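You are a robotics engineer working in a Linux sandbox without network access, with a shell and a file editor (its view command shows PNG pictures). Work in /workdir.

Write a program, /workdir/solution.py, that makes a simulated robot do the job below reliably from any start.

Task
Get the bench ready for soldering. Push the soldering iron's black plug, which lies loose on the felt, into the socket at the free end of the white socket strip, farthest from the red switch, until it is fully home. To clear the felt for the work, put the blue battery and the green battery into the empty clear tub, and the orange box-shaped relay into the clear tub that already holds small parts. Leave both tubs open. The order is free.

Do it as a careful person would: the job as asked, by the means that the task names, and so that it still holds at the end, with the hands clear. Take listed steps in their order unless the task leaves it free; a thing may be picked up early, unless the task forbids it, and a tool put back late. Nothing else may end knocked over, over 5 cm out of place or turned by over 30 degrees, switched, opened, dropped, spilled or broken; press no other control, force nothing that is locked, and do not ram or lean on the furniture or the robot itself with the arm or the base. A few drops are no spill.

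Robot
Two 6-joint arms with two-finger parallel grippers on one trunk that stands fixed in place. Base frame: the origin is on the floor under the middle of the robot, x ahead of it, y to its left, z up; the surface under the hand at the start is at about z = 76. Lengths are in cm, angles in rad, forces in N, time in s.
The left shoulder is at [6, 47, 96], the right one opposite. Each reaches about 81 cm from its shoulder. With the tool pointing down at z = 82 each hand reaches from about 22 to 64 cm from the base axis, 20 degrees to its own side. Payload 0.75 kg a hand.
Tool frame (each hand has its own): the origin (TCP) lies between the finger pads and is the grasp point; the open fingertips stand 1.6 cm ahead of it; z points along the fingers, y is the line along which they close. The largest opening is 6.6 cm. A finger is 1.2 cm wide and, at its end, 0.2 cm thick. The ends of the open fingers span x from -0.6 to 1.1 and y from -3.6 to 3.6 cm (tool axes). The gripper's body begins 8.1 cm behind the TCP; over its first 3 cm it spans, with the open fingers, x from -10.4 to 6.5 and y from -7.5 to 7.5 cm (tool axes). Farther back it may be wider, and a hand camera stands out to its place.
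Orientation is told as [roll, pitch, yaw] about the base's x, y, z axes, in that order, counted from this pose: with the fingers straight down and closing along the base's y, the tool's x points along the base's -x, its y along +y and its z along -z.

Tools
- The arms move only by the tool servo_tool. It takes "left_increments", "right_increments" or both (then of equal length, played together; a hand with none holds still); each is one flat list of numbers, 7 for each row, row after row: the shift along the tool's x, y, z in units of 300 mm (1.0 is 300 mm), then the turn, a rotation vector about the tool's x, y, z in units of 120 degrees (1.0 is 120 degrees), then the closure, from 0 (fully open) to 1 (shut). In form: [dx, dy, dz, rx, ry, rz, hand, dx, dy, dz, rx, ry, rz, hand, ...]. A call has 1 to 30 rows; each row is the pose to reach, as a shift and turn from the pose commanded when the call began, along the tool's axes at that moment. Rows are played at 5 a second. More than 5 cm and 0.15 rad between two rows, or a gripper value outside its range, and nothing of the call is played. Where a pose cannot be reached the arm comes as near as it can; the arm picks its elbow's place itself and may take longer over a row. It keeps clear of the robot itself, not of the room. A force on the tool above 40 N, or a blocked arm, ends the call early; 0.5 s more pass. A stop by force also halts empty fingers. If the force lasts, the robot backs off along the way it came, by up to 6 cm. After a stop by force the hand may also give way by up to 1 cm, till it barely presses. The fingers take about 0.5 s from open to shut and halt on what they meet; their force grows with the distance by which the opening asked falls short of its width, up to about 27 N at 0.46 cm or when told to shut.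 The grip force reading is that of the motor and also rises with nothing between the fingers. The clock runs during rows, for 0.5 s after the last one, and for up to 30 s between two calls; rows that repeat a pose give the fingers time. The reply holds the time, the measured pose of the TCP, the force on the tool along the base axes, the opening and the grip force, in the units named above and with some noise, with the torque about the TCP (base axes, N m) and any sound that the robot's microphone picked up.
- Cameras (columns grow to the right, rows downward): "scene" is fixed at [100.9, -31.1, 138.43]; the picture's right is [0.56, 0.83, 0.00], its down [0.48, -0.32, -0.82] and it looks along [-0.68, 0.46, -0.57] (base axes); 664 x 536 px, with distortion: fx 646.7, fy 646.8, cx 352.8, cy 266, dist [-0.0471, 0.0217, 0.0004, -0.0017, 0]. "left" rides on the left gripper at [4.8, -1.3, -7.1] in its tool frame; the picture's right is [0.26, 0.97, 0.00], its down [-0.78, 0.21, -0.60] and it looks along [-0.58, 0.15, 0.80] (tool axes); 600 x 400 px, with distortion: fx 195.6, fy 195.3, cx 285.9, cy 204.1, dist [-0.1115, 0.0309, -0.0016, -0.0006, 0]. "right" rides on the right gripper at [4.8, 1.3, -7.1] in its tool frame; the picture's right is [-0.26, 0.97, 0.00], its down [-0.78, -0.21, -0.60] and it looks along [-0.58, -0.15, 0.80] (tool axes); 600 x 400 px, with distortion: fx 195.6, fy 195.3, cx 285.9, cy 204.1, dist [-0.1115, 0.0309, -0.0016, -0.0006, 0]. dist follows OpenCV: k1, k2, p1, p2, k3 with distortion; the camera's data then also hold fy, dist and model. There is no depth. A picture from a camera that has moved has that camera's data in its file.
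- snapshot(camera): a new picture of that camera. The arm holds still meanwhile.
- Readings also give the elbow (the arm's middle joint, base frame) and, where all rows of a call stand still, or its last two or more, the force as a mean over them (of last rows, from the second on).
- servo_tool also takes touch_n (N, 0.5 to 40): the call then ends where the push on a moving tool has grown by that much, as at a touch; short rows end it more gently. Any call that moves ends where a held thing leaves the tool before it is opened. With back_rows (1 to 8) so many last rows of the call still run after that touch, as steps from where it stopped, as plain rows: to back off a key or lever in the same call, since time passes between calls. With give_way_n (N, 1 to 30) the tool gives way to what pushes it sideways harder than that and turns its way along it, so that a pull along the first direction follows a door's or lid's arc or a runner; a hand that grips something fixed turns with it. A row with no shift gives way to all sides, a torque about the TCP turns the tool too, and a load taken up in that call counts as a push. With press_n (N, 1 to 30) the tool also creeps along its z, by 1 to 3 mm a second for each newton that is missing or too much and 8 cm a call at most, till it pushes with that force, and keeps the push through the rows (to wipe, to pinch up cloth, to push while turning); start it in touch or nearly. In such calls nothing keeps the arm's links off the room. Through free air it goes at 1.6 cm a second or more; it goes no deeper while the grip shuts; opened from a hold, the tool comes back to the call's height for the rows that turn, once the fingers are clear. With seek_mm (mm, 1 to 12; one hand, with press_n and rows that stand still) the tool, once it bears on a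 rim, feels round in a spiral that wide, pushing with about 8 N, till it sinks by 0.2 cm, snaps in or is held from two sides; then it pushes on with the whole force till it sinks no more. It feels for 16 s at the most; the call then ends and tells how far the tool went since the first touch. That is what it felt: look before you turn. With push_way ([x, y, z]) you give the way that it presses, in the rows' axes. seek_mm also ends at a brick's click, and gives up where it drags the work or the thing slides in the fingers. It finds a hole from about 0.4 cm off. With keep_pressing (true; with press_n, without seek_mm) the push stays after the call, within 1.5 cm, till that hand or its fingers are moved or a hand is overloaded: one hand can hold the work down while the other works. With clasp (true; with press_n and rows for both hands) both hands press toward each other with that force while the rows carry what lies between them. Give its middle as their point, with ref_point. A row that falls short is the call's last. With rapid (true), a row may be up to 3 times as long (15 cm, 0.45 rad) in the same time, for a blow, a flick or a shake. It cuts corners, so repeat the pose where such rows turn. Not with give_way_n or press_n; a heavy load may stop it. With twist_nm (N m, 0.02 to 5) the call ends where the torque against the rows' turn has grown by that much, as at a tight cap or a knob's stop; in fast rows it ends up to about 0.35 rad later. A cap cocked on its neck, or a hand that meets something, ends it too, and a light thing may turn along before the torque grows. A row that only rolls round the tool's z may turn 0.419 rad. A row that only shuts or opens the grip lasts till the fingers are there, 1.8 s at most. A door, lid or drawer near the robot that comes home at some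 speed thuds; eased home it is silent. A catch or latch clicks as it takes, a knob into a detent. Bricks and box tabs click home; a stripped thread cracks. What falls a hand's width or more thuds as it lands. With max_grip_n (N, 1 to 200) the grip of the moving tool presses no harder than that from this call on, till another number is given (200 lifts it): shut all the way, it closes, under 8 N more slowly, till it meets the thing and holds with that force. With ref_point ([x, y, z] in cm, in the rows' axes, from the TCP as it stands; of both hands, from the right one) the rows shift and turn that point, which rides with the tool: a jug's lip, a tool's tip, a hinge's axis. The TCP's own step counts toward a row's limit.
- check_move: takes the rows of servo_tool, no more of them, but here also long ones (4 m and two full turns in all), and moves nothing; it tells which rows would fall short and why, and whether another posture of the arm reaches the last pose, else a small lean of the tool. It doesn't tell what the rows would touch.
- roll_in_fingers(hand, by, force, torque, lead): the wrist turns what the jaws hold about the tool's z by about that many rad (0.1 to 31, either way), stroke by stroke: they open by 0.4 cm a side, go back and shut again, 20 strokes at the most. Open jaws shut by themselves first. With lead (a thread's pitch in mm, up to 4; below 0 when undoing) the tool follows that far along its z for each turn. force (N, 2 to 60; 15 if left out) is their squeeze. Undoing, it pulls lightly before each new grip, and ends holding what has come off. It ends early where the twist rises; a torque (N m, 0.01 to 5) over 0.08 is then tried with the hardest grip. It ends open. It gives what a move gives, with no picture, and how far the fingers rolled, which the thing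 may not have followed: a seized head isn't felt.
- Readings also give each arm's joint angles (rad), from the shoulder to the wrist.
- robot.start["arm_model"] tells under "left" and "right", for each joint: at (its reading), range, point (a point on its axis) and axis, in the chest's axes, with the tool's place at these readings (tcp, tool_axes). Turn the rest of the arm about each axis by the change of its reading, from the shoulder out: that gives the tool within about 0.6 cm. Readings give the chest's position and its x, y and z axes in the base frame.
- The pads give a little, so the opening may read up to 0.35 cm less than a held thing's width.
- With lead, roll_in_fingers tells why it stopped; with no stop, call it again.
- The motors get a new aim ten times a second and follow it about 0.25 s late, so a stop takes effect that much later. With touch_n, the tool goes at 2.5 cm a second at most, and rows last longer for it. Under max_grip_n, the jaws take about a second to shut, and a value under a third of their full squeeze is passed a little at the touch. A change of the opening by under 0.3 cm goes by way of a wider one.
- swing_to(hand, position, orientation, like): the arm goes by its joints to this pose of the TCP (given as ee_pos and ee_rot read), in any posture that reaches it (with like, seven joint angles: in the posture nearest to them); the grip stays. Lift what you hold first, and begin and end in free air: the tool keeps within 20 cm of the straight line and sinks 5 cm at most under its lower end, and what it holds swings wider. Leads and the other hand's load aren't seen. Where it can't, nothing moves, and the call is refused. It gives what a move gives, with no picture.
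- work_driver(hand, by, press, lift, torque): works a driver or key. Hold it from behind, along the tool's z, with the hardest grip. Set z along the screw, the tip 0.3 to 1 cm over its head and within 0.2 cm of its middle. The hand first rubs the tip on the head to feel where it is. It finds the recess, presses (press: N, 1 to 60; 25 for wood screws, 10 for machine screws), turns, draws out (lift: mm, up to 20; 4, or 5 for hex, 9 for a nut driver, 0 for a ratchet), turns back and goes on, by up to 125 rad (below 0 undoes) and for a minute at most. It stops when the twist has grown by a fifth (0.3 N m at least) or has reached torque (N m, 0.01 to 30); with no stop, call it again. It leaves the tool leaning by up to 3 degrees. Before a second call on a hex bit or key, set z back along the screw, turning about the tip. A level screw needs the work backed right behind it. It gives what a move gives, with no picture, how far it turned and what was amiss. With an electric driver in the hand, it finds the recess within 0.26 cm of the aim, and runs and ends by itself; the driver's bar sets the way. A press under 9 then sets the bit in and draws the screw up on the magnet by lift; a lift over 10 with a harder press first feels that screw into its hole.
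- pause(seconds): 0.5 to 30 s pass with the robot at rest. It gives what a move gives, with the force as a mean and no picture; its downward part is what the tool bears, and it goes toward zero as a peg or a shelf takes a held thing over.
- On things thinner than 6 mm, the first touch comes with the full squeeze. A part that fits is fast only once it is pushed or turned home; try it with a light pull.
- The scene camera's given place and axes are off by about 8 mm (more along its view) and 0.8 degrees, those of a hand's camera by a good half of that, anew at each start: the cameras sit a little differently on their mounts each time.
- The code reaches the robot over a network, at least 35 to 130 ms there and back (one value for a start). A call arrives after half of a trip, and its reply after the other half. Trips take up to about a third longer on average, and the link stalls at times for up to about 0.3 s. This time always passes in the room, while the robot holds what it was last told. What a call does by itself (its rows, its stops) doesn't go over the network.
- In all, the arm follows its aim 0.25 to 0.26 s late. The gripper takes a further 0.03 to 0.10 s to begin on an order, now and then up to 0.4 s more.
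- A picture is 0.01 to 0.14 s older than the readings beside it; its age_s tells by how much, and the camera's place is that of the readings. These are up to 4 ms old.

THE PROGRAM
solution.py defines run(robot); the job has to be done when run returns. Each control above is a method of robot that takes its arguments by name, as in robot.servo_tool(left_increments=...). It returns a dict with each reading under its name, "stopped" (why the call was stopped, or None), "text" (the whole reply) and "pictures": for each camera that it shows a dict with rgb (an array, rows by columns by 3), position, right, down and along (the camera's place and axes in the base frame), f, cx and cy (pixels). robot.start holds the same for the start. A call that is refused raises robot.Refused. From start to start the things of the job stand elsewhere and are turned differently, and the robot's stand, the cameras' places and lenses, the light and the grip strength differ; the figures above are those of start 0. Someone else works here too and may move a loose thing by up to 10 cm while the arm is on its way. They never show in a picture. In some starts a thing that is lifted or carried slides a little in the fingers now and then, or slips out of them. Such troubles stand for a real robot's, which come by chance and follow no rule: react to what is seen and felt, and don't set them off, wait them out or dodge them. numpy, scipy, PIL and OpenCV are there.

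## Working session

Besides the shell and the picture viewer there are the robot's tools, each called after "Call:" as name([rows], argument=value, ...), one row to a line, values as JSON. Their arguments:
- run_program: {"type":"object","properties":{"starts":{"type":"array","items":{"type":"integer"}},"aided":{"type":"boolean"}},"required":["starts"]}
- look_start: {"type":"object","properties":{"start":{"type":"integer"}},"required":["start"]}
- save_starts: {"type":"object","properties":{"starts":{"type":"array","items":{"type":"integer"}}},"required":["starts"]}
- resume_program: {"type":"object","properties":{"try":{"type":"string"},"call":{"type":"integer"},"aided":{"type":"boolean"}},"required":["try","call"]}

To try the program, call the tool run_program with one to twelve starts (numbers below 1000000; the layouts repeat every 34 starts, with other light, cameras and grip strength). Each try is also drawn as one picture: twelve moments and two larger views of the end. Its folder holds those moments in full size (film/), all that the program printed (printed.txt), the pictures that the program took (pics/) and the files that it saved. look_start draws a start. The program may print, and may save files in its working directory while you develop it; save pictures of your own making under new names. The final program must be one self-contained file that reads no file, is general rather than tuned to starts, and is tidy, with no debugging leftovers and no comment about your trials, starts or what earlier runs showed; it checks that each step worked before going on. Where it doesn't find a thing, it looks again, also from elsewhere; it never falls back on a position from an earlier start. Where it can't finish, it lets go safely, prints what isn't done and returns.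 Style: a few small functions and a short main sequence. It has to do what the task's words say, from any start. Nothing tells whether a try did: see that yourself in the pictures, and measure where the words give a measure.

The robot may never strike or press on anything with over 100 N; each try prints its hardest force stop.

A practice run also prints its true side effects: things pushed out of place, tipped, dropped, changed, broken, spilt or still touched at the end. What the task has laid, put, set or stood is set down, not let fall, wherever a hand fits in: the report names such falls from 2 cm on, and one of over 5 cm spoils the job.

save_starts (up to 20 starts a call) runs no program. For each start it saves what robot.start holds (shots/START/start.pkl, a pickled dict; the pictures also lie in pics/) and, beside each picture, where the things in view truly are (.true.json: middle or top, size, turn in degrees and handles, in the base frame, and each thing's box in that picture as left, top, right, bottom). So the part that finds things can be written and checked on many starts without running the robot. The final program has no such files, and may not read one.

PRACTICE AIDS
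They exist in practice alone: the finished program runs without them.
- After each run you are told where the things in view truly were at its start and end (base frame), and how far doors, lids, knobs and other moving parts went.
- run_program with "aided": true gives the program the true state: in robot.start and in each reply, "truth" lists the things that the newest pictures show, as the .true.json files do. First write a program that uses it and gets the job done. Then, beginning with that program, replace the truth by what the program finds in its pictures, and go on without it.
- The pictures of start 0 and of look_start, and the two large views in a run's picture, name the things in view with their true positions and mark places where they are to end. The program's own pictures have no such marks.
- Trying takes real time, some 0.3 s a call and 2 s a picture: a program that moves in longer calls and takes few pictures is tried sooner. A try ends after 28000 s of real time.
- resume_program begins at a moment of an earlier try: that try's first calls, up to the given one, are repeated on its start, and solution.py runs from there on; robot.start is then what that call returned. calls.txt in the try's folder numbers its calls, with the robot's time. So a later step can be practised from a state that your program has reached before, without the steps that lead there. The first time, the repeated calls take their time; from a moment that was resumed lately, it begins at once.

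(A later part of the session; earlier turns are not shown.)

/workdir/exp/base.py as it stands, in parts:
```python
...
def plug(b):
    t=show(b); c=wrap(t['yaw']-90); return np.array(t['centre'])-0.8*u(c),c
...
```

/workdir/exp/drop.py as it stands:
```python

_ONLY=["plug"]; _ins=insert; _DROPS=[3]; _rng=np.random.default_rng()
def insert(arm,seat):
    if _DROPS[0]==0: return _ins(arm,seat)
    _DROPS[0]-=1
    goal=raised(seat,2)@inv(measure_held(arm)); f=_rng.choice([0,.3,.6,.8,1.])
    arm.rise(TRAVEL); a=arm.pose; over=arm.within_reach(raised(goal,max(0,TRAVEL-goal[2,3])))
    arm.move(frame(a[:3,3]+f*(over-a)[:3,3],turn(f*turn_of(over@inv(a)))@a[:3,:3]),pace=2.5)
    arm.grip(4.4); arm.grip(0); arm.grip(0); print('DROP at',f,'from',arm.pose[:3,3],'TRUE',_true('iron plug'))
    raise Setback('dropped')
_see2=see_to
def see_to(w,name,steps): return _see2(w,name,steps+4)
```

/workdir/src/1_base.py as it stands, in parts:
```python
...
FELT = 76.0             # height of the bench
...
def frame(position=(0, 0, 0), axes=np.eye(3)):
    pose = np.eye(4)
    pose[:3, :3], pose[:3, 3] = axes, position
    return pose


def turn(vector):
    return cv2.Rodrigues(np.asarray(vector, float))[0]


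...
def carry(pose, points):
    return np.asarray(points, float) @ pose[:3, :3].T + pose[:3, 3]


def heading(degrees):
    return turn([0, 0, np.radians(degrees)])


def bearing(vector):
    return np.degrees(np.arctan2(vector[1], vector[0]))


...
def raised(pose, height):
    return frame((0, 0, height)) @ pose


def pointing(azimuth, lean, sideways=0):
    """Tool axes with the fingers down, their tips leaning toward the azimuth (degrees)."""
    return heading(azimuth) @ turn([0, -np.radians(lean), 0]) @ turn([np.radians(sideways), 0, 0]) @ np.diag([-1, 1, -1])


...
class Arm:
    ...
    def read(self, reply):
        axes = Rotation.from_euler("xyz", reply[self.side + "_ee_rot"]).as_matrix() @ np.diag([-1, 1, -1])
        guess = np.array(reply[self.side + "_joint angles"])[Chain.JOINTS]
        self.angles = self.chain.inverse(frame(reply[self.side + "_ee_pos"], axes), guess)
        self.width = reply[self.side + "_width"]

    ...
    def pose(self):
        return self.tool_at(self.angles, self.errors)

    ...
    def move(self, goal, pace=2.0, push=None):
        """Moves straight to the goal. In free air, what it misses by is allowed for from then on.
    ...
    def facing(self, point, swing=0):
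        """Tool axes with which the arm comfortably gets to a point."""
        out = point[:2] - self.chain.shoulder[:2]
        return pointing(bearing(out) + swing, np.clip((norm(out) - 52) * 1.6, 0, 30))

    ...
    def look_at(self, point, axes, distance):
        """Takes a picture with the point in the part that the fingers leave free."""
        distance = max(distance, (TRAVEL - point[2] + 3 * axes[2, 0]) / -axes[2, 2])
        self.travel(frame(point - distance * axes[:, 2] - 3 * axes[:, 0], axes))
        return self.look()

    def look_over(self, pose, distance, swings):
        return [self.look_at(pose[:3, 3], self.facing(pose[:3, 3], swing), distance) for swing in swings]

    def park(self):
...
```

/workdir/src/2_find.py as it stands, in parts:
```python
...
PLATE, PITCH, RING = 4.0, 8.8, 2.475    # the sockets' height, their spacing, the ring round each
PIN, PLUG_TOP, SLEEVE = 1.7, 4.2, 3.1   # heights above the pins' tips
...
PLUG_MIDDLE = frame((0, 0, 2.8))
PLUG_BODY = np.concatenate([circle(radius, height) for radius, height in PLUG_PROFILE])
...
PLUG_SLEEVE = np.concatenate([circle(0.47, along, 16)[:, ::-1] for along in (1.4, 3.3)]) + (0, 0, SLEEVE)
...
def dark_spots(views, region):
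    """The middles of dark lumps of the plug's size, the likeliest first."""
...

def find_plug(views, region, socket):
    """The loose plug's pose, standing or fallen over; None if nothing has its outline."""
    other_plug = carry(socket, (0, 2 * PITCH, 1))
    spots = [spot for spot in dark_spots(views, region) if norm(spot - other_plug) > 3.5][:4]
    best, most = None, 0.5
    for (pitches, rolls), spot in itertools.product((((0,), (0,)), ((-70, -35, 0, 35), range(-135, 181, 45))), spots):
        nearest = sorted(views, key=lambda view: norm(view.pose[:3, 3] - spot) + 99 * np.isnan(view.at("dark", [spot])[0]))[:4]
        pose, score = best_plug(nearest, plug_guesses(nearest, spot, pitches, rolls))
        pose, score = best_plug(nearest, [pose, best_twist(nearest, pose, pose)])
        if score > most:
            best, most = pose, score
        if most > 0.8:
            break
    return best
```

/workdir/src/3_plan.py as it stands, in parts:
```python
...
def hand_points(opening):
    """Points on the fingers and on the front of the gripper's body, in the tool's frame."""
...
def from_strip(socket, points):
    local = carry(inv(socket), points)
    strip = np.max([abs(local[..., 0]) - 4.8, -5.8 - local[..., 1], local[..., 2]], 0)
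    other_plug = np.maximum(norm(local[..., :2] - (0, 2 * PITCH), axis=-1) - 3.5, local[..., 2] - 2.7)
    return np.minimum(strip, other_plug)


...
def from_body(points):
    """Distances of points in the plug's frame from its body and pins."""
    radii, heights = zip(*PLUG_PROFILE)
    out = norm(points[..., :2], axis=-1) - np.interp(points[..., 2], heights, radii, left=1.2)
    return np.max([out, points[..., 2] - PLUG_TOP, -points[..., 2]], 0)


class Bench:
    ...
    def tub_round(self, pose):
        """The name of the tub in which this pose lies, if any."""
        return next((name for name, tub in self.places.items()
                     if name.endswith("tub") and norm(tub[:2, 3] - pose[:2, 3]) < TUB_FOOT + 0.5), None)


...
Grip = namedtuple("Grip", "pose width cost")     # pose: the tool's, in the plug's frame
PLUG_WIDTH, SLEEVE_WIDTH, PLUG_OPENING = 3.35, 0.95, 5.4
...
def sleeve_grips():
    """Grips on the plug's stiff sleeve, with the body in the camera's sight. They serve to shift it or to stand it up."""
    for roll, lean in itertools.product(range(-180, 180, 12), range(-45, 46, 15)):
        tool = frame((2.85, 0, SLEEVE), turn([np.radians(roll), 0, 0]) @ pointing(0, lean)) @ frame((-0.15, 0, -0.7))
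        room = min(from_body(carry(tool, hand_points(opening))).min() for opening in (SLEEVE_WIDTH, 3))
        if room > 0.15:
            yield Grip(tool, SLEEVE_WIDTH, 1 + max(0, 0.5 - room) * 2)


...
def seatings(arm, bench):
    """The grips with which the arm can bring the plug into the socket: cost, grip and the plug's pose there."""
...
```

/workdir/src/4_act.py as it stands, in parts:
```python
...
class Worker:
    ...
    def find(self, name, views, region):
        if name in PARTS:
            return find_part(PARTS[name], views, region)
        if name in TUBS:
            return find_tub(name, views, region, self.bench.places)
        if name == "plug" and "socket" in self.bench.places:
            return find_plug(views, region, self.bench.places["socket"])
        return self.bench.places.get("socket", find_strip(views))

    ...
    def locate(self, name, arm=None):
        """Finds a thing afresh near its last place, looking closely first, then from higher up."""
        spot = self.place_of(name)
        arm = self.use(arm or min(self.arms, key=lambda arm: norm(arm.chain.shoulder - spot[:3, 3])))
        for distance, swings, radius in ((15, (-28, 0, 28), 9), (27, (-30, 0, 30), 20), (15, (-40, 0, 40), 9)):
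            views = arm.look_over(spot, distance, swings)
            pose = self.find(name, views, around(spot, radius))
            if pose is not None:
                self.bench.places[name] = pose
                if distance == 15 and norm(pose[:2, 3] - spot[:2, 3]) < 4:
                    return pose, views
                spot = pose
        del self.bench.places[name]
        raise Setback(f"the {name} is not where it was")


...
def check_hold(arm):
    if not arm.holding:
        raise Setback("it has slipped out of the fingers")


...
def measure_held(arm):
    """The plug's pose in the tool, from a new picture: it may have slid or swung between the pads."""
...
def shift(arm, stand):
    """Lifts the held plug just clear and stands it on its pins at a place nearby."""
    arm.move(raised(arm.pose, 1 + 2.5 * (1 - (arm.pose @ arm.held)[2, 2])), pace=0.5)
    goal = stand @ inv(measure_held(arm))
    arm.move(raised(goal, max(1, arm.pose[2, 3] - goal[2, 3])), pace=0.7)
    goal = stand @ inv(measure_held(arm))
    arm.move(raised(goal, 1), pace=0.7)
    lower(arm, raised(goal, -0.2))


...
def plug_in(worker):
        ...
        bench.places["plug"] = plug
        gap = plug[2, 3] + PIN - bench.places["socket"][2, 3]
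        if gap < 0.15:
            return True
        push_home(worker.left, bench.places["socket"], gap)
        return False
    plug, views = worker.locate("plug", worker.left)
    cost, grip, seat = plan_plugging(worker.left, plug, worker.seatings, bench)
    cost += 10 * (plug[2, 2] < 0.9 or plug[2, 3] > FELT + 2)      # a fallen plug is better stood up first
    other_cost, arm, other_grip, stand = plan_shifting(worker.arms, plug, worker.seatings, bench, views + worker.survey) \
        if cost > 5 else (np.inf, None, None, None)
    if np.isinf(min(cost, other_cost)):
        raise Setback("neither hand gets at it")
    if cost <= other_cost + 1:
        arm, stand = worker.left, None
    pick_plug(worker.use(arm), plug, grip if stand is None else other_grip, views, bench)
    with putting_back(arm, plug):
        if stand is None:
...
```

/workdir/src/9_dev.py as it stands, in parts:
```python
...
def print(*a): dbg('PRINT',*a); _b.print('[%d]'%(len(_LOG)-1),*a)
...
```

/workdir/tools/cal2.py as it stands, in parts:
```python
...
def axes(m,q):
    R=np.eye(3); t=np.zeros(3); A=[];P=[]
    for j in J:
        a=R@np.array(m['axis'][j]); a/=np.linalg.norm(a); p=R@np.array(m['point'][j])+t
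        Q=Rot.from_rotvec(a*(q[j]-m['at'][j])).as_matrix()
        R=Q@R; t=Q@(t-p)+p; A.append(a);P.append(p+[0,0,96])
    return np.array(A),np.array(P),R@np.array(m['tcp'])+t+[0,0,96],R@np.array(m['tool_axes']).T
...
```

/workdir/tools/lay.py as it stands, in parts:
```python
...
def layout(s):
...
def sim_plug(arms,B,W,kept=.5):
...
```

View /workdir/view/a.png

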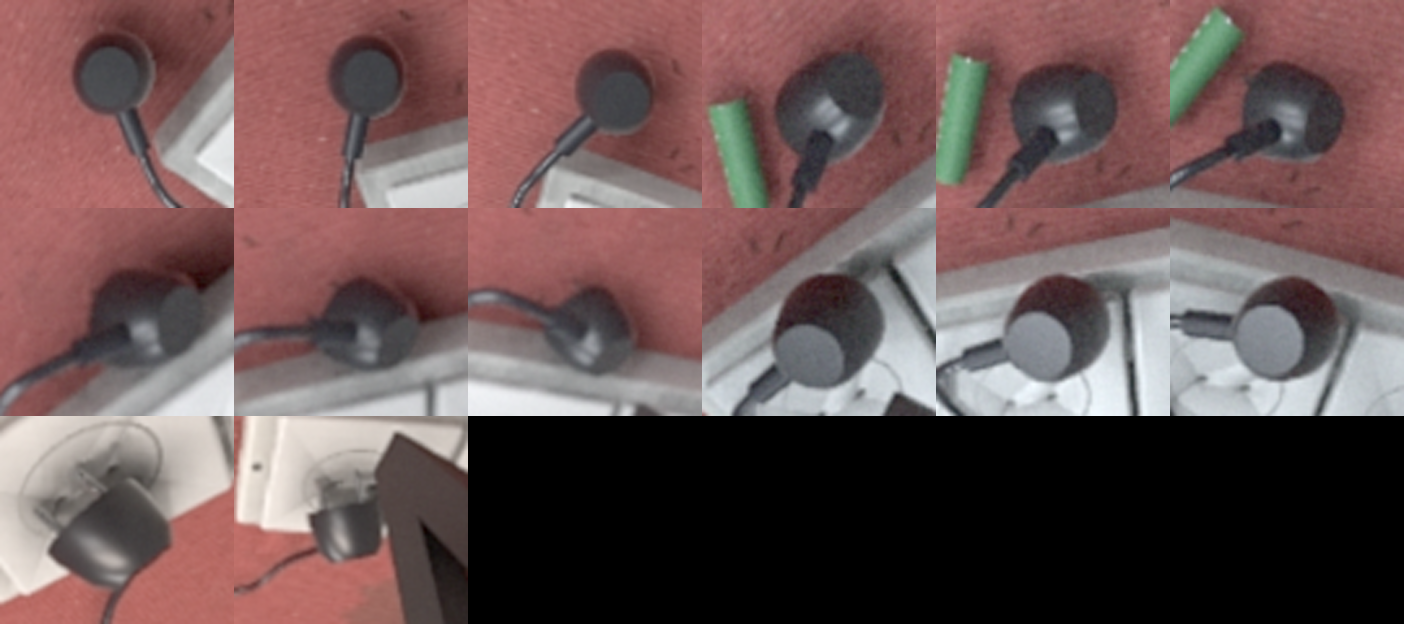

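```bash
cd /workdir && cat /tmp/b.py; cat > tools/sub.py <<'E'
def sub(p,a,b):
    p='/workdir/src/'+p; s=open(p).read(); assert s.count(a)==1,(p,a,s.count(a)); open(p,'w').write(s.replace(a,b))
E
python - <<'E'
exec(open('/workdir/tools/sub.py').read())
sub('1_base.py','''    def look_over(self, pose, distance, swings):
        return [self.look_at(pose[:3, 3], self.facing(pose[:3, 3], swing), distance) for swing in swings]
''','''    def look_over(self, pose, distance, swings, spread=0.0):
        """Takes pictures with the hand swung by these angles, and moved aside by spread (cm) for each degree."""
        ways = [(swing, self.facing(pose[:3, 3], swing)) for swing in swings]
        return [self.look_at(pose[:3, 3] - swing * spread * axes[:, 1], axes, distance) for swing, axes in ways]
''')
sub('4_act.py','views = arm.look_over(spot, distance, swings)','views = arm.look_over(spot, distance, swings, spread=0.25 * (name == "plug"))')
sub('4_act.py','''    arm.move(raised(arm.pose, 1 + 2.5 * (1 - (arm.pose @ arm.held)[2, 2])), pace=0.5)
    goal = stand @ inv(measure_held(arm))
    arm.move(raised(goal, max(1, arm.pose[2, 3] - goal[2, 3])), pace=0.7)
    goal = stand @ inv(measure_held(arm))
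    arm.move(raised(goal, 1), pace=0.7)
''','''    goal = stand @ inv(arm.held)
    arm.move(raised(arm.pose, 1 + 2.5 * (1 - (arm.pose @ arm.held)[2, 2])), pace=0.5)
    arm.move(raised(goal, max(1, arm.pose[2, 3] - goal[2, 3])), pace=0.7)
    check_hold(arm)
    arm.move(raised(goal, 1), pace=0.7)
''')
sub('4_act.py','''    cost += 10 * (plug[2, 2] < 0.9 or plug[2, 3] > FELT + 2)      # a fallen plug is better stood up first
''','')
sub('3_plan.py','''    """Grips on the plug's stiff sleeve, with the body in the camera's sight. They serve to shift it or to stand it up."""
    for roll, lean in itertools.product(range(-180, 180, 12), range(-45, 46, 15)):
        tool = frame((2.85, 0, SLEEVE), turn([np.radians(roll), 0, 0]) @ pointing(0, lean)) @ frame((-0.15, 0, -0.7))
        room = min(from_body(carry(tool, hand_points(opening))).min() for opening in (SLEEVE_WIDTH, 3))
        if room > 0.15:
            yield Grip(tool, SLEEVE_WIDTH, 1 + max(0, 0.5 - room) * 2)
''','''    """Grips on the plug's stiff sleeve. They serve to shift it or to stand it up."""
    for along, roll, side, lean in itertools.product((2.85, 3.4), range(-180, 180, 12), (0, 180), range(-60, 61, 12)):
        tool = frame((along, 0, SLEEVE), turn([np.radians(roll), 0, 0]) @ pointing(side, lean)) @ frame((-0.15, 0, -0.7))
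        room = min(from_body(carry(tool, hand_points(opening))).min() for opening in (SLEEVE_WIDTH, 3))
        if room > 0.15:
            yield Grip(tool, SLEEVE_WIDTH, 1 + max(0, 0.5 - room) * 2 + (along - 2.85) * 3 + side / 360)
''')
E
sed -i 's/^        cost+=10\*(plug.*$//' tools/lay.py
```

```text
exec(open('/workdir/tools/lay.py').read())
rng=np.random.default_rng(int(sys.argv[1])); n=0; res=[]
while n<30:
    s=rng.integers(34); arms,B=layout(s); W=seatings(arms[0],B); p0=B.places['plug']; sock=B.places['socket']
    f=rng.uniform(0,1.1); xy=p0[:2,3]*(1-f)+sock[:2,3]*f+rng.normal(0,2,2); tilt=rng.choice([10,35,45,60,90,100])
    R=heading(rng.uniform(0,360))@turn([0,np.radians(tilt),0])@heading(rng.uniform(0,360))
    if R[2,0]<-.7: continue
    pose=frame((*xy,0),R)@inv(PLUG_MIDDLE); pts=carry(pose,np.r_[PLUG_BODY,PLUG_SLEEVE,[(0,.95,0),(0,-.95,0)]])
    on=from_strip(sock,np.r_[xy,78])<-.5; pose=raised(pose,(80 if on else 76)-pts[:,2].min())
    if B.room(carry(pose,PLUG_BODY),skip=('plug',))<-0.01: continue
    B.places['plug']=pose; t=time.time(); o,c=sim_plug(arms,B,W); n+=1; res.append(c)
    if c>=2 or 'ex0' not in o: print(s,xy.round(),'strip' if on else '','tilt',tilt,'z',R[:,2].round(1),'x',R[:,0].round(1),o.split('direct')[0][:110],'%.0fs'%(time.time()-t))
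print(np.sum(np.array(res)>=9),'of',n)
```

```bash
cd /workdir && cat > tools/topple.py <<'E'
exec(open('/workdir/tools/lay.py').read())
rng=np.random.default_rng(int(sys.argv[1])); n=0; res=[]; T=[]
while n<30:
    s=rng.integers(34); arms,B=layout(s); W=seatings(arms[0],B); p0=B.places['plug']; sock=B.places['socket']
    f=rng.uniform(0,1); xy=p0[:2,3]*(1-f)+sock[:2,3]*f+rng.normal(0,2,2); roll=rng.choice([0,30,45,65,100])*rng.choice([-1,1]); pitch=rng.choice([10,0,-20,-40])
    R=heading(bearing(p0[:3,0])+rng.normal(0,35))@turn([0,np.radians(pitch),0])@turn([np.radians(roll),0,0])
    pose=frame((*xy,0),R)@inv(PLUG_MIDDLE); pts=carry(pose,np.r_[PLUG_BODY,PLUG_SLEEVE,[(0,.95,0),(0,-.95,0)]])
    on=from_strip(sock,np.r_[xy,78])<-.5; pose=raised(pose,(80 if on else 76)-pts[:,2].min())
    if B.room(carry(pose,np.r_[PLUG_BODY,PLUG_SLEEVE]),skip=('plug',))<-0.01: continue
    B.places['plug']=pose; t=time.time(); o,c=sim_plug(arms,B,W); n+=1; res.append(c); T.append(time.time()-t)
    if c>=2: print(s,xy.round(),'strip' if on else '','roll',roll,'pitch',pitch,'yaw %.0f'%bearing(R[:,0]),o.split('direct')[0][:110],'%.0fs'%T[-1])
print(np.sum(np.array(res)>=9),'of',n,'direct',np.sum(np.array(res)<1),'max time %.0f'%max(T))
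E
(OMP_NUM_THREADS=1 python tools/topple.py 0 > /tmp/o0 & OMP_NUM_THREADS=1 python tools/topple.py 1 > /tmp/o1; wait); cat /tmp/o0 /tmp/o1
```

```text
13 [68. 16.] strip roll 45 pitch -40 yaw -64  (inf) shift l c18.1 body az  36 lean 18 by [-13.   5.] tw0 ex0 roll25; NONE 6s
1 [60.  8.]  roll -100 pitch 0 yaw 53  NONE 2s
30 [48.  2.]  roll 100 pitch 10 yaw 73  NONE 3s
3 of 30 direct 2 max time 6
15 [62. 14.] strip roll 100 pitch 10 yaw -11  NONE 3s
15 [56. 16.]  roll 100 pitch 0 yaw -4  NONE 4s
15 [50.  8.]  roll -100 pitch -40 yaw -9  (inf) shift l c28.8 SLEEVE-1 az 102 lean 96 by [-11.   3.] tw-47 ex41 roll33; (inf) shift l c3.1 SLEEVE-1 az  10s
8 [58.  8.]  roll -100 pitch 10 yaw 93  NONE 2s
12 [44.  3.]  roll -100 pitch 10 yaw -55  NONE 4s
4 of 30 direct 3 max time 10
```

```bash
cd /workdir && python - <<'E'
exec(open('/workdir/tools/sub.py').read())
sub('3_plan.py','''    for along, roll, side, lean in itertools.product((2.85, 3.4), range(-180, 180, 12), (0, 180), range(-60, 61, 12)):
        tool = frame((along, 0, SLEEVE), turn([np.radians(roll), 0, 0]) @ pointing(side, lean)) @ frame((-0.15, 0, -0.7))
        room = min(from_body(carry(tool, hand_points(opening))).min() for opening in (SLEEVE_WIDTH, 3))
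        if room > 0.15:
            yield Grip(tool, SLEEVE_WIDTH, 1 + max(0, 0.5 - room) * 2 + (along - 2.85) * 3 + side / 360)
''','''    places = ((2.85, 0.7, 1), (3.4, 0.7, 2.5), (2.85, 1.15, 3))     # along the sleeve, how far short of it, cost
    for (along, short, cost), roll, side, lean in itertools.product(places, range(-180, 180, 12), (0, 180), range(-60, 61, 12)):
        tool = frame((along, 0, SLEEVE), turn([np.radians(roll), 0, 0]) @ pointing(side, lean)) @ frame((-0.15, 0, -short))
        room = min(from_body(carry(tool, hand_points(opening))).min() for opening in (SLEEVE_WIDTH, 3))
        if room > 0.15:
            yield Grip(tool, SLEEVE_WIDTH, cost + max(0, 0.5 - room) * 2 + side / 360)
''')
sub('2_find.py','''def find_plug(views, region, socket):
    """The loose plug's pose, standing or fallen over; None if nothing has its outline."""
    other_plug = carry(socket, (0, 2 * PITCH, 1))
    spots = [spot for spot in dark_spots(views, region) if norm(spot - other_plug) > 3.5][:4]
''','''def find_plug(views, region, bench):
    """The loose plug's pose, standing or fallen over; None if nothing has its outline."""
    other_plug = carry(bench.places["socket"], (0, 2 * PITCH, 1))
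    spots = [spot for spot in dark_spots(views, region) if norm(spot - other_plug) > 3.5 and not bench.tub_round(frame(spot))][:4]
''')
sub('4_act.py','return find_plug(views, region, self.bench.places["socket"])','return find_plug(views, region, self.bench)')
E
cat > /tmp/a.py <<'E'
exec(open('/workdir/tools/lay.py').read())
for s in (8,10,11,18,20,21,32):
    arms,B=layout(s); t=time.time(); o,c=sim_plug(arms,B,seatings(arms[0],B)); print(s,o[:150],'%.0fs'%(time.time()-t))
E
python /tmp/a.py; sed -i 's/steps+4/steps+1/' exp/drop.py; ./mk.sh; cat exp/drop.py >> solution.py
```

```text
8  (inf) shift r c4.2 body az   6 lean 27 by [-11.   5.] tw-50 ex0 roll16; direct c1.0 body az -24 lean 36 seat   0 twist  25 room2.7 wrist 53.9 56.0 3s
10  (inf) shift r c3.4 body az-168 lean 27 by [-4.  0.] tw-50 ex0 roll2; direct c1.6 body az 162 lean 36 seat 180 twist  12 room1.4 wrist 54.6 56.2 4s
11  (inf) shift r c5.3 body az -24 lean 27 by [-7.  4.] tw25 ex0 roll8; direct c3.4 body az 168 lean 39 seat 180 twist  92 room1.6 wrist 54.0 55.8 3s
18  (inf) shift l c6.6 SLEEVE-1 az  70 lean 38 by [-8.  0.] tw50 ex0 roll-74; direct c2.2 body az  -6 lean 36 seat   0 twist  88 room1.5 wrist 54.8 54.5 4s
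20  (inf) shift l c4.5 SLEEVE+1 az  90 lean 36 by [-3.  3.] tw-25 ex0 roll63; direct c1.1 body az 162 lean 36 seat 180 twist  16 room2.3 wrist 54.7 53.8 3s
21  (inf) shift l c4.7 SLEEVE-1 az -90 lean 36 by [-3.  3.] tw-50 ex0 roll97; direct c0.8 body az -24 lean 36 seat   0 twist  36 room2.7 wrist 55.0 53.7 3s
32  (inf) shift l c6.2 SLEEVE-1 az  70 lean 38 by [-8.  0.] tw50 ex0 roll-76; direct c2.0 body az  -6 lean 36 seat   0 twist  86 room1.8 wrist 53.7 54.5 3s
1407 solution.py
```

Call:
run_program(starts=[115,118,121,127,128,135], aided=true)

```text
start 115: the program ran to its end; ended at 386 s after 262 calls; force stops 1, the hardest at 40 N; side effects: none; picture: runs/021_start115/film.png
truly, at the start (base frame, cm): soldering iron plug middle [48.4, 1.6, 78.1], turned -7.0 degrees; socket middle [65.0, 19.0, 79.6], turned 90.0 degrees; penlight battery middle [39.7, -6.3, 76.7], turned -157.0 degrees; lidded spare tub middle [39.8, 23.3, 78.7], turned -100.0 degrees; penlight battery middle [57.1, 20.8, 76.7], turned 117.0 degrees; orange power relay middle [50.4, -22.8, 77.0], turned -159.0 degrees; clear parts tub middle [49.0, -11.0, 78.8], turned 90.0 degrees; small yellow transformer middle [46.4, -10.2, 77.0], turned 55.0 degrees; blue relay middle [49.1, -11.1, 78.3], turned -128.0 degrees; dark green capacitor middle [47.1, -8.5, 77.0], turned 90.0 degrees; black capacitor middle [47.3, -13.3, 77.0], turned -145.0 degrees; pale yellow disc capacitor middle [48.5, -8.9, 77.6], turned 109.0 degrees; dark purple capacitor middle [48.1, -10.8, 77.0], turned 140.0 degrees; dark grey inductor middle [48.7, -8.8, 76.9], turned 90.0 degrees; black transistor middle [49.0, -13.8, 76.6], turned 140.0 degrees; long black capacitor middle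 [49.9, -11.5, 77.0], turned 142.0 degrees
truly, at the end (base frame, cm): soldering iron plug middle [65.8, 19.0, 80.4], turned 90.0 degrees; socket middle [65.0, 19.0, 79.6], turned 90.0 degrees; penlight battery middle [39.7, -6.3, 76.7], turned -157.0 degrees; lidded spare tub middle [39.8, 23.3, 78.7], turned -100.0 degrees; penlight battery middle [57.1, 20.8, 76.7], turned 117.0 degrees; orange power relay middle [50.4, -22.8, 77.0], turned -159.0 degrees; clear parts tub middle [49.0, -11.0, 78.8], turned 90.0 degrees; fume fan vanes middle [44.0, 60.3, 102.5], turned to -0.0 degrees (shut 0.0, open 180.0); cross screwdriver middle [35.0, -45.0, 77.5], turned 90.0 degrees; fume fan speed dial middle [44.0, 57.5, 80.7], turned to 0.0 degrees (shut 0.0, open 120.0); fume fan middle [44.0, 64.5, 95.9], turned 0.0 degrees; third right parts cabinet drawer middle [11.5, 70.9, 102.2], slid to 0.0 (shut 0.0, open 12.5); second right parts cabinet drawer middle [11.5, 70.9, 109.5], slid to 0.0 (shut 0.0, open 12.5); fume fan cord middle [52.9, 47.1, 77.0]; bottom right parts cabinet drawer middle [11.5, 70.9, 94.9], slid to 0.0 (shut 0.0, open 12.5); black capacitor middle [47.3, -13.3, 77.0], turned -145.0 degrees
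truly, parts that move: fume fan vanes turns from 0 (shut) to 180 (open) degrees: -0 at the start, -0 to -0 on the way, -0 at the end; tweezers leg turns from 0 (shut) to 5 (open) degrees: -0 at the start, -0 to -0 on the way, -0 at the end; fume fan speed dial turns from 0 (shut) to 120 (open) degrees: 0 at the start, 0 to 0 on the way, 0 at the end; third right parts cabinet drawer slides from 0 (shut) to 125 (open) mm: 0 at the start, 0 to 0 on the way, 0 at the end; second right parts cabinet drawer slides from 0 (shut) to 125 (open) mm: 0 at the start, 0 to 0 on the way, 0 at the end; bottom right parts cabinet drawer slides from 0 (shut) to 125 (open) mm: 0 at the start, 0 to 0 on the way, 0 at the end; bench mains switch turns from -12 (shut) to 12 (open) degrees: -12 at the start, -12 to -12 on the way, -12 at the end; multimeter dial turns from 0 (shut) to 180 (open) degrees: 0 at the start, 0 to 0 on the way, 0 at the end
[80] plug: the left arm was stopped: stopped in row 7 (left hand): the held thing left the tool; the commanded pose is now the measured one
[111] DROP at 0.3 from [53.89  6.67 86.29] TRUE [([49.0, 7.6, 78.1], -7.0, 3)]
[111] plug: dropped
[154] DROP at 0.3 from [54.56 11.39 86.1 ] TRUE [([52.5, 9.9, 78.1], -14.0, 3)]
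[154] plug: dropped
[252] plug: the left arm was stopped: stopped in row 10 (left hand): the force on the tool passed its limit at 40 N (the readings are from after the stop); the commanded pose is now the measured one
[262] The bench is ready.

start 118: the program ran to its end; ended at 793 s after 541 calls; force stops 0; side effects: none; picture: runs/021_start118/film.png
truly, at the start (base frame, cm): soldering iron plug middle [51.0, 2.5, 78.1], turned -117.0 degrees; socket middle [65.0, 19.0, 79.6], turned 90.0 degrees; penlight battery middle [33.9, -4.7, 76.7], turned 10.0 degrees; lidded spare tub middle [40.8, 9.2, 78.7], turned -92.0 degrees; penlight battery middle [56.9, 12.5, 76.7], turned -92.0 degrees; orange power relay middle [52.2, -26.0, 77.0], turned 74.0 degrees; clear parts tub middle [49.0, -11.0, 78.8], turned 90.0 degrees; small yellow transformer middle [46.4, -10.2, 77.0], turned 55.0 degrees; blue relay middle [49.1, -11.1, 78.3], turned -128.0 degrees; black capacitor middle [47.3, -13.3, 77.0], turned -145.0 degrees; pale yellow disc capacitor middle [48.5, -8.9, 77.6], turned 109.0 degrees; dark purple capacitor middle [48.1, -10.8, 77.0], turned 140.0 degrees; dark grey inductor middle [48.7, -8.8, 76.9], turned 90.0 degrees; black transistor middle [49.0, -13.8, 76.6], turned 140.0 degrees; long black capacitor middle [49.9, -11.5, 77.0], turned 142.0 degrees; grey box fuse middle [50.1, -14.0, 76.6], turned 70.0 degrees
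truly, at the end (base frame, cm): soldering iron plug middle [64.2, 19.0, 80.4], turned -90.0 degrees; socket middle [65.0, 19.0, 79.6], turned 90.0 degrees; penlight battery middle [33.9, -4.7, 76.7], turned 10.0 degrees; lidded spare tub middle [40.8, 9.2, 78.7], turned -92.0 degrees; penlight battery middle [56.5, 12.6, 76.7], turned -99.0 degrees; orange power relay middle [52.2, -26.0, 77.0], turned 74.0 degrees; clear parts tub middle [49.0, -11.0, 78.8], turned 90.0 degrees; cross screwdriver middle [35.0, -45.0, 77.5], turned 90.0 degrees; fume fan middle [44.0, 64.5, 95.9], turned 0.0 degrees; fume fan cord middle [52.9, 47.1, 77.0]; black capacitor middle [47.3, -13.3, 77.0], turned -145.0 degrees; black transistor middle [49.0, -13.8, 76.6], turned 140.0 degrees; steel tweezers middle [59.2, -35.5, 76.4], turned 90.0 degrees; grey box fuse middle [50.1, -14.0, 76.6], turned 70.0 degrees; blue relay middle [49.1, -11.1, 78.3], turned -128.0 degrees; small yellow transformer middle [46.4, -10.2, 77.0], turned 55.0 degrees
truly, parts that move: fume fan vanes turns from 0 (shut) to 180 (open) degrees: -0 at the start, -0 to -0 on the way, -0 at the end; tweezers leg turns from 0 (shut) to 5 (open) degrees: -0 at the start, -0 to -0 on the way, -0 at the end; fume fan speed dial turns from 0 (shut) to 120 (open) degrees: 0 at the start, 0 to 0 on the way, 0 at the end; bench mains switch turns from -12 (shut) to 12 (open) degrees: -12 at the start, -12 to -12 on the way, -12 at the end; multimeter dial turns from 0 (shut) to 180 (open) degrees: 0 at the start, 0 to 0 on the way, 0 at the end
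[87] DROP at 0.0 from [52.16  2.32 86.57] TRUE [([50.0, -2.9, 78.1], -109.0, 1)]
[87] plug: dropped
[130] DROP at 0.8 from [63.04 15.16 86.03] TRUE [([60.6, 9.0, 78.5], -117.0, 34)]
[130] plug: dropped
[318] DROP at 0.6 from [61.68 14.14 85.85] TRUE [([58.3, 7.7, 78.5], -115.0, 33)]
[318] plug: dropped
[541] The bench is ready.

start 121: the program ran to its end; ended at 378 s after 266 calls; force stops 0; side effects: none; picture: runs/021_start121/film.png
truly, at the start (base frame, cm): soldering iron plug middle [53.1, 9.2, 78.1], turned 83.0 degrees; socket middle [65.0, 19.0, 79.6], turned 90.0 degrees; penlight battery middle [33.3, -6.3, 76.7], turned 121.0 degrees; lidded spare tub middle [41.2, 9.9, 78.7], turned 152.0 degrees; penlight battery middle [51.1, 2.3, 76.7], turned -69.0 degrees; orange power relay middle [38.9, -6.9, 77.0], turned 152.0 degrees; clear parts tub middle [49.0, -11.0, 78.8], turned 90.0 degrees; small yellow transformer middle [46.4, -10.2, 77.0], turned 55.0 degrees; blue relay middle [49.1, -11.1, 78.3], turned -128.0 degrees; black capacitor middle [47.3, -13.3, 77.0], turned -145.0 degrees; pale yellow disc capacitor middle [48.5, -8.9, 77.6], turned 109.0 degrees; dark purple capacitor middle [48.1, -10.8, 77.0], turned 140.0 degrees; black transistor middle [49.0, -13.8, 76.6], turned 140.0 degrees; dark grey inductor middle [48.7, -8.8, 76.9], turned 90.0 degrees; long black capacitor middle [49.9, -11.5, 77.0], turned 142.0 degrees; red film capacitor middle [50.1, -8.1, 76.7], turned 160.0 degrees
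truly, at the end (base frame, cm): soldering iron plug middle [56.1, 21.1, 78.3], turned 60.0 degrees; socket middle [65.0, 19.0, 79.6], turned 90.0 degrees; penlight battery middle [33.3, -6.3, 76.7], turned 121.0 degrees; lidded spare tub middle [41.2, 9.9, 78.7], turned 152.0 degrees; penlight battery middle [51.1, 2.3, 76.7], turned -69.0 degrees; orange power relay middle [38.9, -6.9, 77.0], turned 152.0 degrees; clear parts tub middle [49.0, -11.0, 78.8], turned 90.0 degrees; fume fan plug middle [64.2, 36.6, 80.4], turned -90.0 degrees; insulating tape middle [72.0, 5.0, 76.9], turned 90.0 degrees; bench mains switch middle [65.0, 45.1, 79.7], turned to -12.0 degrees (shut -12.0, open 12.0); fume fan cord middle [52.9, 47.1, 77.0]; cross screwdriver middle [35.0, -45.0, 77.5], turned 90.0 degrees; black test probe middle [81.5, 30.5, 76.5], turned 0.0 degrees; red film capacitor middle [50.1, -8.1, 76.7], turned 160.0 degrees; pale yellow disc capacitor middle [48.5, -8.9, 77.6], turned 109.0 degrees; dark grey inductor middle [48.7, -8.8, 76.9], turned 90.0 degrees
truly, parts that move: fume fan vanes turns from 0 (shut) to 180 (open) degrees: -0 at the start, -0 to -0 on the way, -0 at the end; tweezers leg turns from 0 (shut) to 5 (open) degrees: -0 at the start, -0 to -0 on the way, -0 at the end; fume fan speed dial turns from 0 (shut) to 120 (open) degrees: 0 at the start, 0 to 0 on the way, 0 at the end; third right parts cabinet drawer slides from 0 (shut) to 125 (open) mm: 0 at the start, 0 to 0 on the way, 0 at the end; second right parts cabinet drawer slides from 0 (shut) to 125 (open) mm: 0 at the start, 0 to 0 on the way, 0 at the end; bottom right parts cabinet drawer slides from 0 (shut) to 125 (open) mm: 0 at the start, 0 to 0 on the way, 0 at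 the end; top right parts cabinet drawer slides from 0 (shut) to 125 (open) mm: 0 at the start, 0 to 0 on the way, 0 at the end; bench mains switch turns from -12 (shut) to 12 (open) degrees: -12 at the start, -12 to -12 on the way, -12 at the end
[85] DROP at 0.3 from [56.4  12.51 85.82] TRUE [([56.6, 17.4, 78.2], 53.0, 14)]
[85] plug: dropped
[128] DROP at 0.6 from [61.53 18.88 86.11] TRUE [([63.6, 18.0, 82.0], 78.0, 37)]
[128] plug: dropped
[170] DROP at 0.8 from [64.72 19.39 86.01] TRUE [([65.8, 16.6, 81.6], 77.0, 25)]
[170] plug: dropped
[196] plug: the fingers shut to 0.0 cm, not to 0.9
[236] plug: the left arm's move was refused: row 1 steps farther than a row can; nothing moved
[237] plug: the left arm's move was refused: row 1 steps farther than a row can; nothing moved
[238] plug: the left arm's move was refused: row 1 steps farther than a row can; nothing moved
[239] plug: the left arm's move was refused: row 1 steps farther than a row can; nothing moved
[240] plug: the left arm's move was refused: row 1 steps farther than a row can; nothing moved
[241] plug: the left arm's move was refused: row 1 steps farther than a row can; nothing moved
[242] plug: the left arm's move was refused: row 1 steps farther than a row can; nothing moved
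[243] plug: the left arm's move was refused: row 1 steps farther than a row can; nothing moved
[244] plug: the left arm's move was refused: row 1 steps farther than a row can; nothing moved
[245] plug: the left arm's move was refused: row 1 steps farther than a row can; nothing moved
[246] plug: the left arm's move was refused: row 1 steps farther than a row can; nothing moved
[247] plug: the left arm's move was refused: row 1 steps farther than a row can; nothing moved
[251] Not done: plug

start 127: the program ran to its end; ended at 330 s after 218 calls; force stops 1, the hardest at 40 N; side effects: none; picture: runs/021_start127/film.png
truly, at the start (base frame, cm): soldering iron plug middle [52.4, 1.7, 78.1], turned 50.0 degrees; socket middle [65.0, 19.0, 79.6], turned 90.0 degrees; penlight battery middle [35.4, 5.5, 76.7], turned -161.0 degrees; lidded spare tub middle [37.5, 16.2, 78.7], turned -129.0 degrees; penlight battery middle [56.9, 19.3, 76.7], turned -146.0 degrees; orange power relay middle [53.4, -27.8, 77.0], turned 63.0 degrees; clear parts tub middle [49.0, -11.0, 78.8], turned 90.0 degrees; small yellow transformer middle [46.4, -10.1, 77.0], turned 55.0 degrees; blue relay middle [49.1, -11.1, 78.3], turned -128.0 degrees; black capacitor middle [47.3, -13.3, 77.0], turned -145.0 degrees; pale yellow disc capacitor middle [48.5, -8.9, 77.6], turned 109.0 degrees; dark purple capacitor middle [48.1, -10.8, 77.0], turned 140.0 degrees; dark grey inductor middle [48.7, -8.8, 76.9], turned 90.0 degrees; long black capacitor middle [49.9, -11.5, 77.0], turned 142.0 degrees; red film capacitor middle [50.1, -8.1, 76.7], turned 160.0 degrees; black flux brush middle [56.9, -22.8, 76.4], turned 93.0 degrees
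truly, at the end (base frame, cm): soldering iron plug middle [65.8, 19.0, 80.4], turned 90.0 degrees; socket middle [65.0, 19.0, 79.6], turned 90.0 degrees; penlight battery middle [35.4, 5.5, 76.7], turned -161.0 degrees; lidded spare tub middle [37.5, 16.2, 78.7], turned -129.0 degrees; penlight battery middle [56.9, 19.3, 76.7], turned -146.0 degrees; orange power relay middle [53.4, -27.8, 77.0], turned 63.0 degrees; clear parts tub middle [49.0, -11.0, 78.8], turned 90.0 degrees; fume fan vanes middle [44.0, 60.3, 102.5], turned to -0.0 degrees (shut 0.0, open 180.0); cross screwdriver middle [35.0, -45.0, 77.5], turned 90.0 degrees; fume fan speed dial middle [44.0, 57.5, 80.7], turned to 0.0 degrees (shut 0.0, open 120.0); fume fan middle [44.0, 64.5, 95.9], turned 0.0 degrees; third right parts cabinet drawer middle [11.5, 70.9, 102.2], slid to 0.0 (shut 0.0, open 12.5); fume fan cord middle [52.8, 47.1, 77.0]; second right parts cabinet drawer middle [11.5, 70.9, 109.5], slid to 0.0 (shut 0.0, open 12.5); bottom right parts cabinet drawer middle [11.5, 70.9, 94.9], slid to 0.0 (shut 0.0, open 12.5); black capacitor middle [47.3, -13.3, 77.0], turned -145.0 degrees
truly, parts that move: fume fan vanes turns from 0 (shut) to 180 (open) degrees: -0 at the start, -0 to -0 on the way, -0 at the end; fume fan speed dial turns from 0 (shut) to 120 (open) degrees: 0 at the start, 0 to 0 on the way, 0 at the end; tweezers leg turns from 0 (shut) to 5 (open) degrees: -0 at the start, -0 to -0 on the way, -0 at the end; third right parts cabinet drawer slides from 0 (shut) to 125 (open) mm: 0 at the start, 0 to 0 on the way, 0 at the end; second right parts cabinet drawer slides from 0 (shut) to 125 (open) mm: 0 at the start, 0 to 0 on the way, 0 at the end; bottom right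 parts cabinet drawer slides from 0 (shut) to 125 (open) mm: 0 at the start, 0 to 0 on the way, 0 at the end; bench mains switch turns from -12 (shut) to 12 (open) degrees: -12 at the start, -12 to -12 on the way, -12 at the end; multimeter dial turns from 0 (shut) to 180 (open) degrees: 0 at the start, 0 to 0 on the way, 0 at the end
[84] DROP at 1.0 from [65.07 19.   85.77] TRUE [([62.7, 16.5, 81.6], 30.0, 24)]
[84] plug: dropped
[123] plug: the left arm was stopped: stopped in row 2 (left hand): the held thing left the tool; the commanded pose is now the measured one
[153] DROP at 0.6 from [64.14 17.68 85.89] TRUE [([62.8, 15.3, 81.6], 34.0, 24)]
[153] plug: dropped
[208] plug: the left arm was stopped: stopped in row 10 (left hand): the force on the tool passed its limit at 40 N (the readings are from after the stop); the commanded pose is now the measured one
[218] The bench is ready.

start 128: the program ran to its end; ended at 340 s after 223 calls; force stops 1, the hardest at 40 N; side effects: none; picture: runs/021_start128/film.png
truly, at the start (base frame, cm): soldering iron plug middle [56.4, 10.0, 78.1], turned 58.0 degrees; socket middle [65.0, 19.0, 79.6], turned 90.0 degrees; penlight battery middle [37.1, 17.9, 76.7], turned -90.0 degrees; lidded spare tub middle [46.9, 19.9, 78.7], turned 92.0 degrees; penlight battery middle [48.5, 5.5, 76.7], turned 32.0 degrees; orange power relay middle [35.6, -13.5, 77.0], turned -115.0 degrees; clear parts tub middle [49.0, -11.0, 78.8], turned 90.0 degrees; small yellow transformer middle [46.4, -10.2, 77.0], turned 55.0 degrees; blue relay middle [49.1, -11.1, 78.3], turned -128.0 degrees; dark green capacitor middle [47.1, -8.5, 77.0], turned 90.0 degrees; pale yellow disc capacitor middle [48.5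, -8.9, 77.6], turned 109.0 degrees; black capacitor middle [47.3, -13.3, 77.0], turned -145.0 degrees; dark purple capacitor middle [48.1, -10.8, 77.0], turned 140.0 degrees; dark grey inductor middle [48.7, -8.8, 76.9], turned 90.0 degrees; long black capacitor middle [49.9, -11.5, 77.0], turned 142.0 degrees; black transistor middle [49.0, -13.8, 76.6], turned 140.0 degrees
truly, at the end (base frame, cm): soldering iron plug middle [65.8, 19.0, 80.4], turned 90.0 degrees; socket middle [65.0, 19.0, 79.6], turned 90.0 degrees; penlight battery middle [37.1, 17.9, 76.7], turned -90.0 degrees; lidded spare tub middle [46.9, 19.9, 78.7], turned 92.0 degrees; penlight battery middle [48.5, 5.5, 76.7], turned 32.0 degrees; orange power relay middle [35.6, -13.5, 77.0], turned -115.0 degrees; clear parts tub middle [49.0, -11.0, 78.8], turned 90.0 degrees; cross screwdriver middle [35.0, -45.0, 77.5], turned 90.0 degrees; fume fan middle [44.0, 64.5, 95.9], turned 0.0 degrees; third right parts cabinet drawer middle [11.5, 70.9, 102.2], slid to 0.0 (shut 0.0, open 12.5); fume fan cord middle [52.9, 47.1, 77.0]; bottom right parts cabinet drawer middle [11.5, 70.9, 94.9], slid to 0.0 (shut 0.0, open 12.5); black capacitor middle [47.3, -13.3, 77.0], turned -145.0 degrees; steel tweezers middle [59.2, -35.5, 76.4], turned 90.0 degrees; black transistor middle [49.0, -13.8, 76.6], turned 140.0 degrees; tweezers leg middle [59.8, -36.4, 76.4], turned to -0.0 degrees (shut 0.0, open 5.0)
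truly, parts that move: fume fan vanes turns from 0 (shut) to 180 (open) degrees: -0 at the start, -0 to -0 on the way, -0 at the end; tweezers leg turns from 0 (shut) to 5 (open) degrees: -0 at the start, -0 to -0 on the way, -0 at the end; fume fan speed dial turns from 0 (shut) to 120 (open) degrees: 0 at the start, 0 to 0 on the way, 0 at the end; third right parts cabinet drawer slides from 0 (shut) to 125 (open) mm: 0 at the start, 0 to 0 on the way, 0 at the end; bottom right parts cabinet drawer slides from 0 (shut) to 125 (open) mm: 0 at the start, 0 to 0 on the way, 0 at the end; bench mains switch turns from -12 (shut) to 12 (open) degrees: -12 at the start, -12 to -12 on the way, -12 at the end; multimeter dial turns from 0 (shut) to 180 (open) degrees: 0 at the start, 0 to 0 on the way, 0 at the end
[84] DROP at 1.0 from [65.5  18.3  85.95] TRUE [([64.8, 17.7, 81.7], 46.0, 19)]
[84] plug: dropped
[126] DROP at 0.3 from [64.63 17.47 86.17] TRUE [([64.5, 16.8, 81.7], 44.0, 20)]
[126] plug: dropped
[156] DROP at 0.3 from [64.19 16.95 86.17] TRUE [([64.3, 18.3, 81.8], 43.0, 16)]
[156] plug: dropped
[213] plug: the left arm was stopped: stopped in row 10 (left hand): the force on the tool passed its limit at 40 N (the readings are from after the stop); the commanded pose is now the measured one
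[223] The bench is ready.

start 135: the program ran to its end; ended at 391 s after 281 calls; force stops 0; side effects: none; picture: runs/021_start135/film.png
truly, at the start (base frame, cm): soldering iron plug middle [56.5, 10.8, 78.1], turned 47.0 degrees; socket middle [65.0, 19.0, 79.6], turned 90.0 degrees; penlight battery middle [38.8, -2.9, 76.7], turned 122.0 degrees; lidded spare tub middle [52.3, 28.5, 78.7], turned 84.0 degrees; penlight battery middle [39.6, 19.7, 76.7], turned -167.0 degrees; orange power relay middle [36.2, -22.7, 77.0], turned -169.0 degrees; clear parts tub middle [49.0, -11.0, 78.8], turned 90.0 degrees; small yellow transformer middle [46.4, -10.1, 77.0], turned 55.0 degrees; dark green capacitor middle [47.1, -8.5, 77.0], turned 90.0 degrees; blue relay middle [49.1, -11.1, 78.3], turned -128.0 degrees; pale yellow disc capacitor middle [48.5, -8.9, 77.6], turned 109.0 degrees; black capacitor middle [47.3, -13.3, 77.0], turned -145.0 degrees; dark purple capacitor middle [48.1, -10.8, 77.0], turned 140.0 degrees; long black capacitor middle [49.9, -11.5, 77.0], turned 142.0 degrees; red film capacitor middle [50.1, -8.1, 76.7], turned 160.0 degrees; black transistor middle [49.0, -13.8, 76.6], turned 140.0 degrees
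truly, at the end (base frame, cm): soldering iron plug middle [65.8, 19.0, 80.4], turned 90.0 degrees; socket middle [65.0, 19.0, 79.6], turned 90.0 degrees; penlight battery middle [38.8, -2.9, 76.7], turned 122.0 degrees; lidded spare tub middle [52.3, 28.5, 78.7], turned 84.0 degrees; penlight battery middle [39.6, 19.7, 76.7], turned -167.0 degrees; orange power relay middle [36.2, -22.7, 77.0], turned -169.0 degrees; clear parts tub middle [49.0, -11.0, 78.8], turned 90.0 degrees; fume fan vanes middle [44.0, 60.3, 102.5], turned to -0.0 degrees (shut 0.0, open 180.0); cross screwdriver middle [35.0, -45.0, 77.5], turned 90.0 degrees; fume fan speed dial middle [44.0, 57.5, 80.7], turned to 0.0 degrees (shut 0.0, open 120.0); fume fan middle [44.0, 64.5, 95.9], turned 0.0 degrees; third right parts cabinet drawer middle [11.5, 70.9, 102.2], slid to 0.0 (shut 0.0, open 12.5); fume fan cord middle [52.8, 47.1, 77.0]; bottom right parts cabinet drawer middle [11.5, 70.9, 94.9], slid to 0.0 (shut 0.0, open 12.5); black capacitor middle [47.3, -13.3, 77.0], turned -145.0 degrees; black transistor middle [49.0, -13.8, 76.6], turned 140.0 degrees
truly, parts that move: fume fan vanes turns from 0 (shut) to 180 (open) degrees: -0 at the start, -0 to -0 on the way, -0 at the end; fume fan speed dial turns from 0 (shut) to 120 (open) degrees: 0 at the start, 0 to 0 on the way, 0 at the end; tweezers leg turns from 0 (shut) to 5 (open) degrees: -0 at the start, -0 to -0 on the way, -0 at the end; bottom right parts cabinet drawer slides from 0 (shut) to 125 (open) mm: 0 at the start, 0 to 0 on the way, 0 at the end; bench mains switch turns from -12 (shut) to 12 (open) degrees: -12 at the start, -12 to -12 on the way, -12 at the end; multimeter dial turns from 0 (shut) to 180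 (open) degrees: 0 at the start, 0 to 0 on the way, 0 at the end; third right parts cabinet drawer slides from 0 (shut) to 125 (open) mm: 0 at the start, 0 to 0 on the way, 0 at the end
[85] DROP at 0.6 from [61.32 16.11 85.79] TRUE [([61.0, 8.1, 78.1], 66.0, 1)]
[85] plug: dropped
[129] DROP at 0.8 from [64.02 17.12 85.43] TRUE [([63.0, 16.3, 81.4], 36.0, 30)]
[129] plug: dropped
[210] DROP at 0.3 from [57.72 11.45 85.83] TRUE [([56.4, 6.3, 78.1], 65.0, 1)]
[210] plug: dropped
[281] The bench is ready.
```

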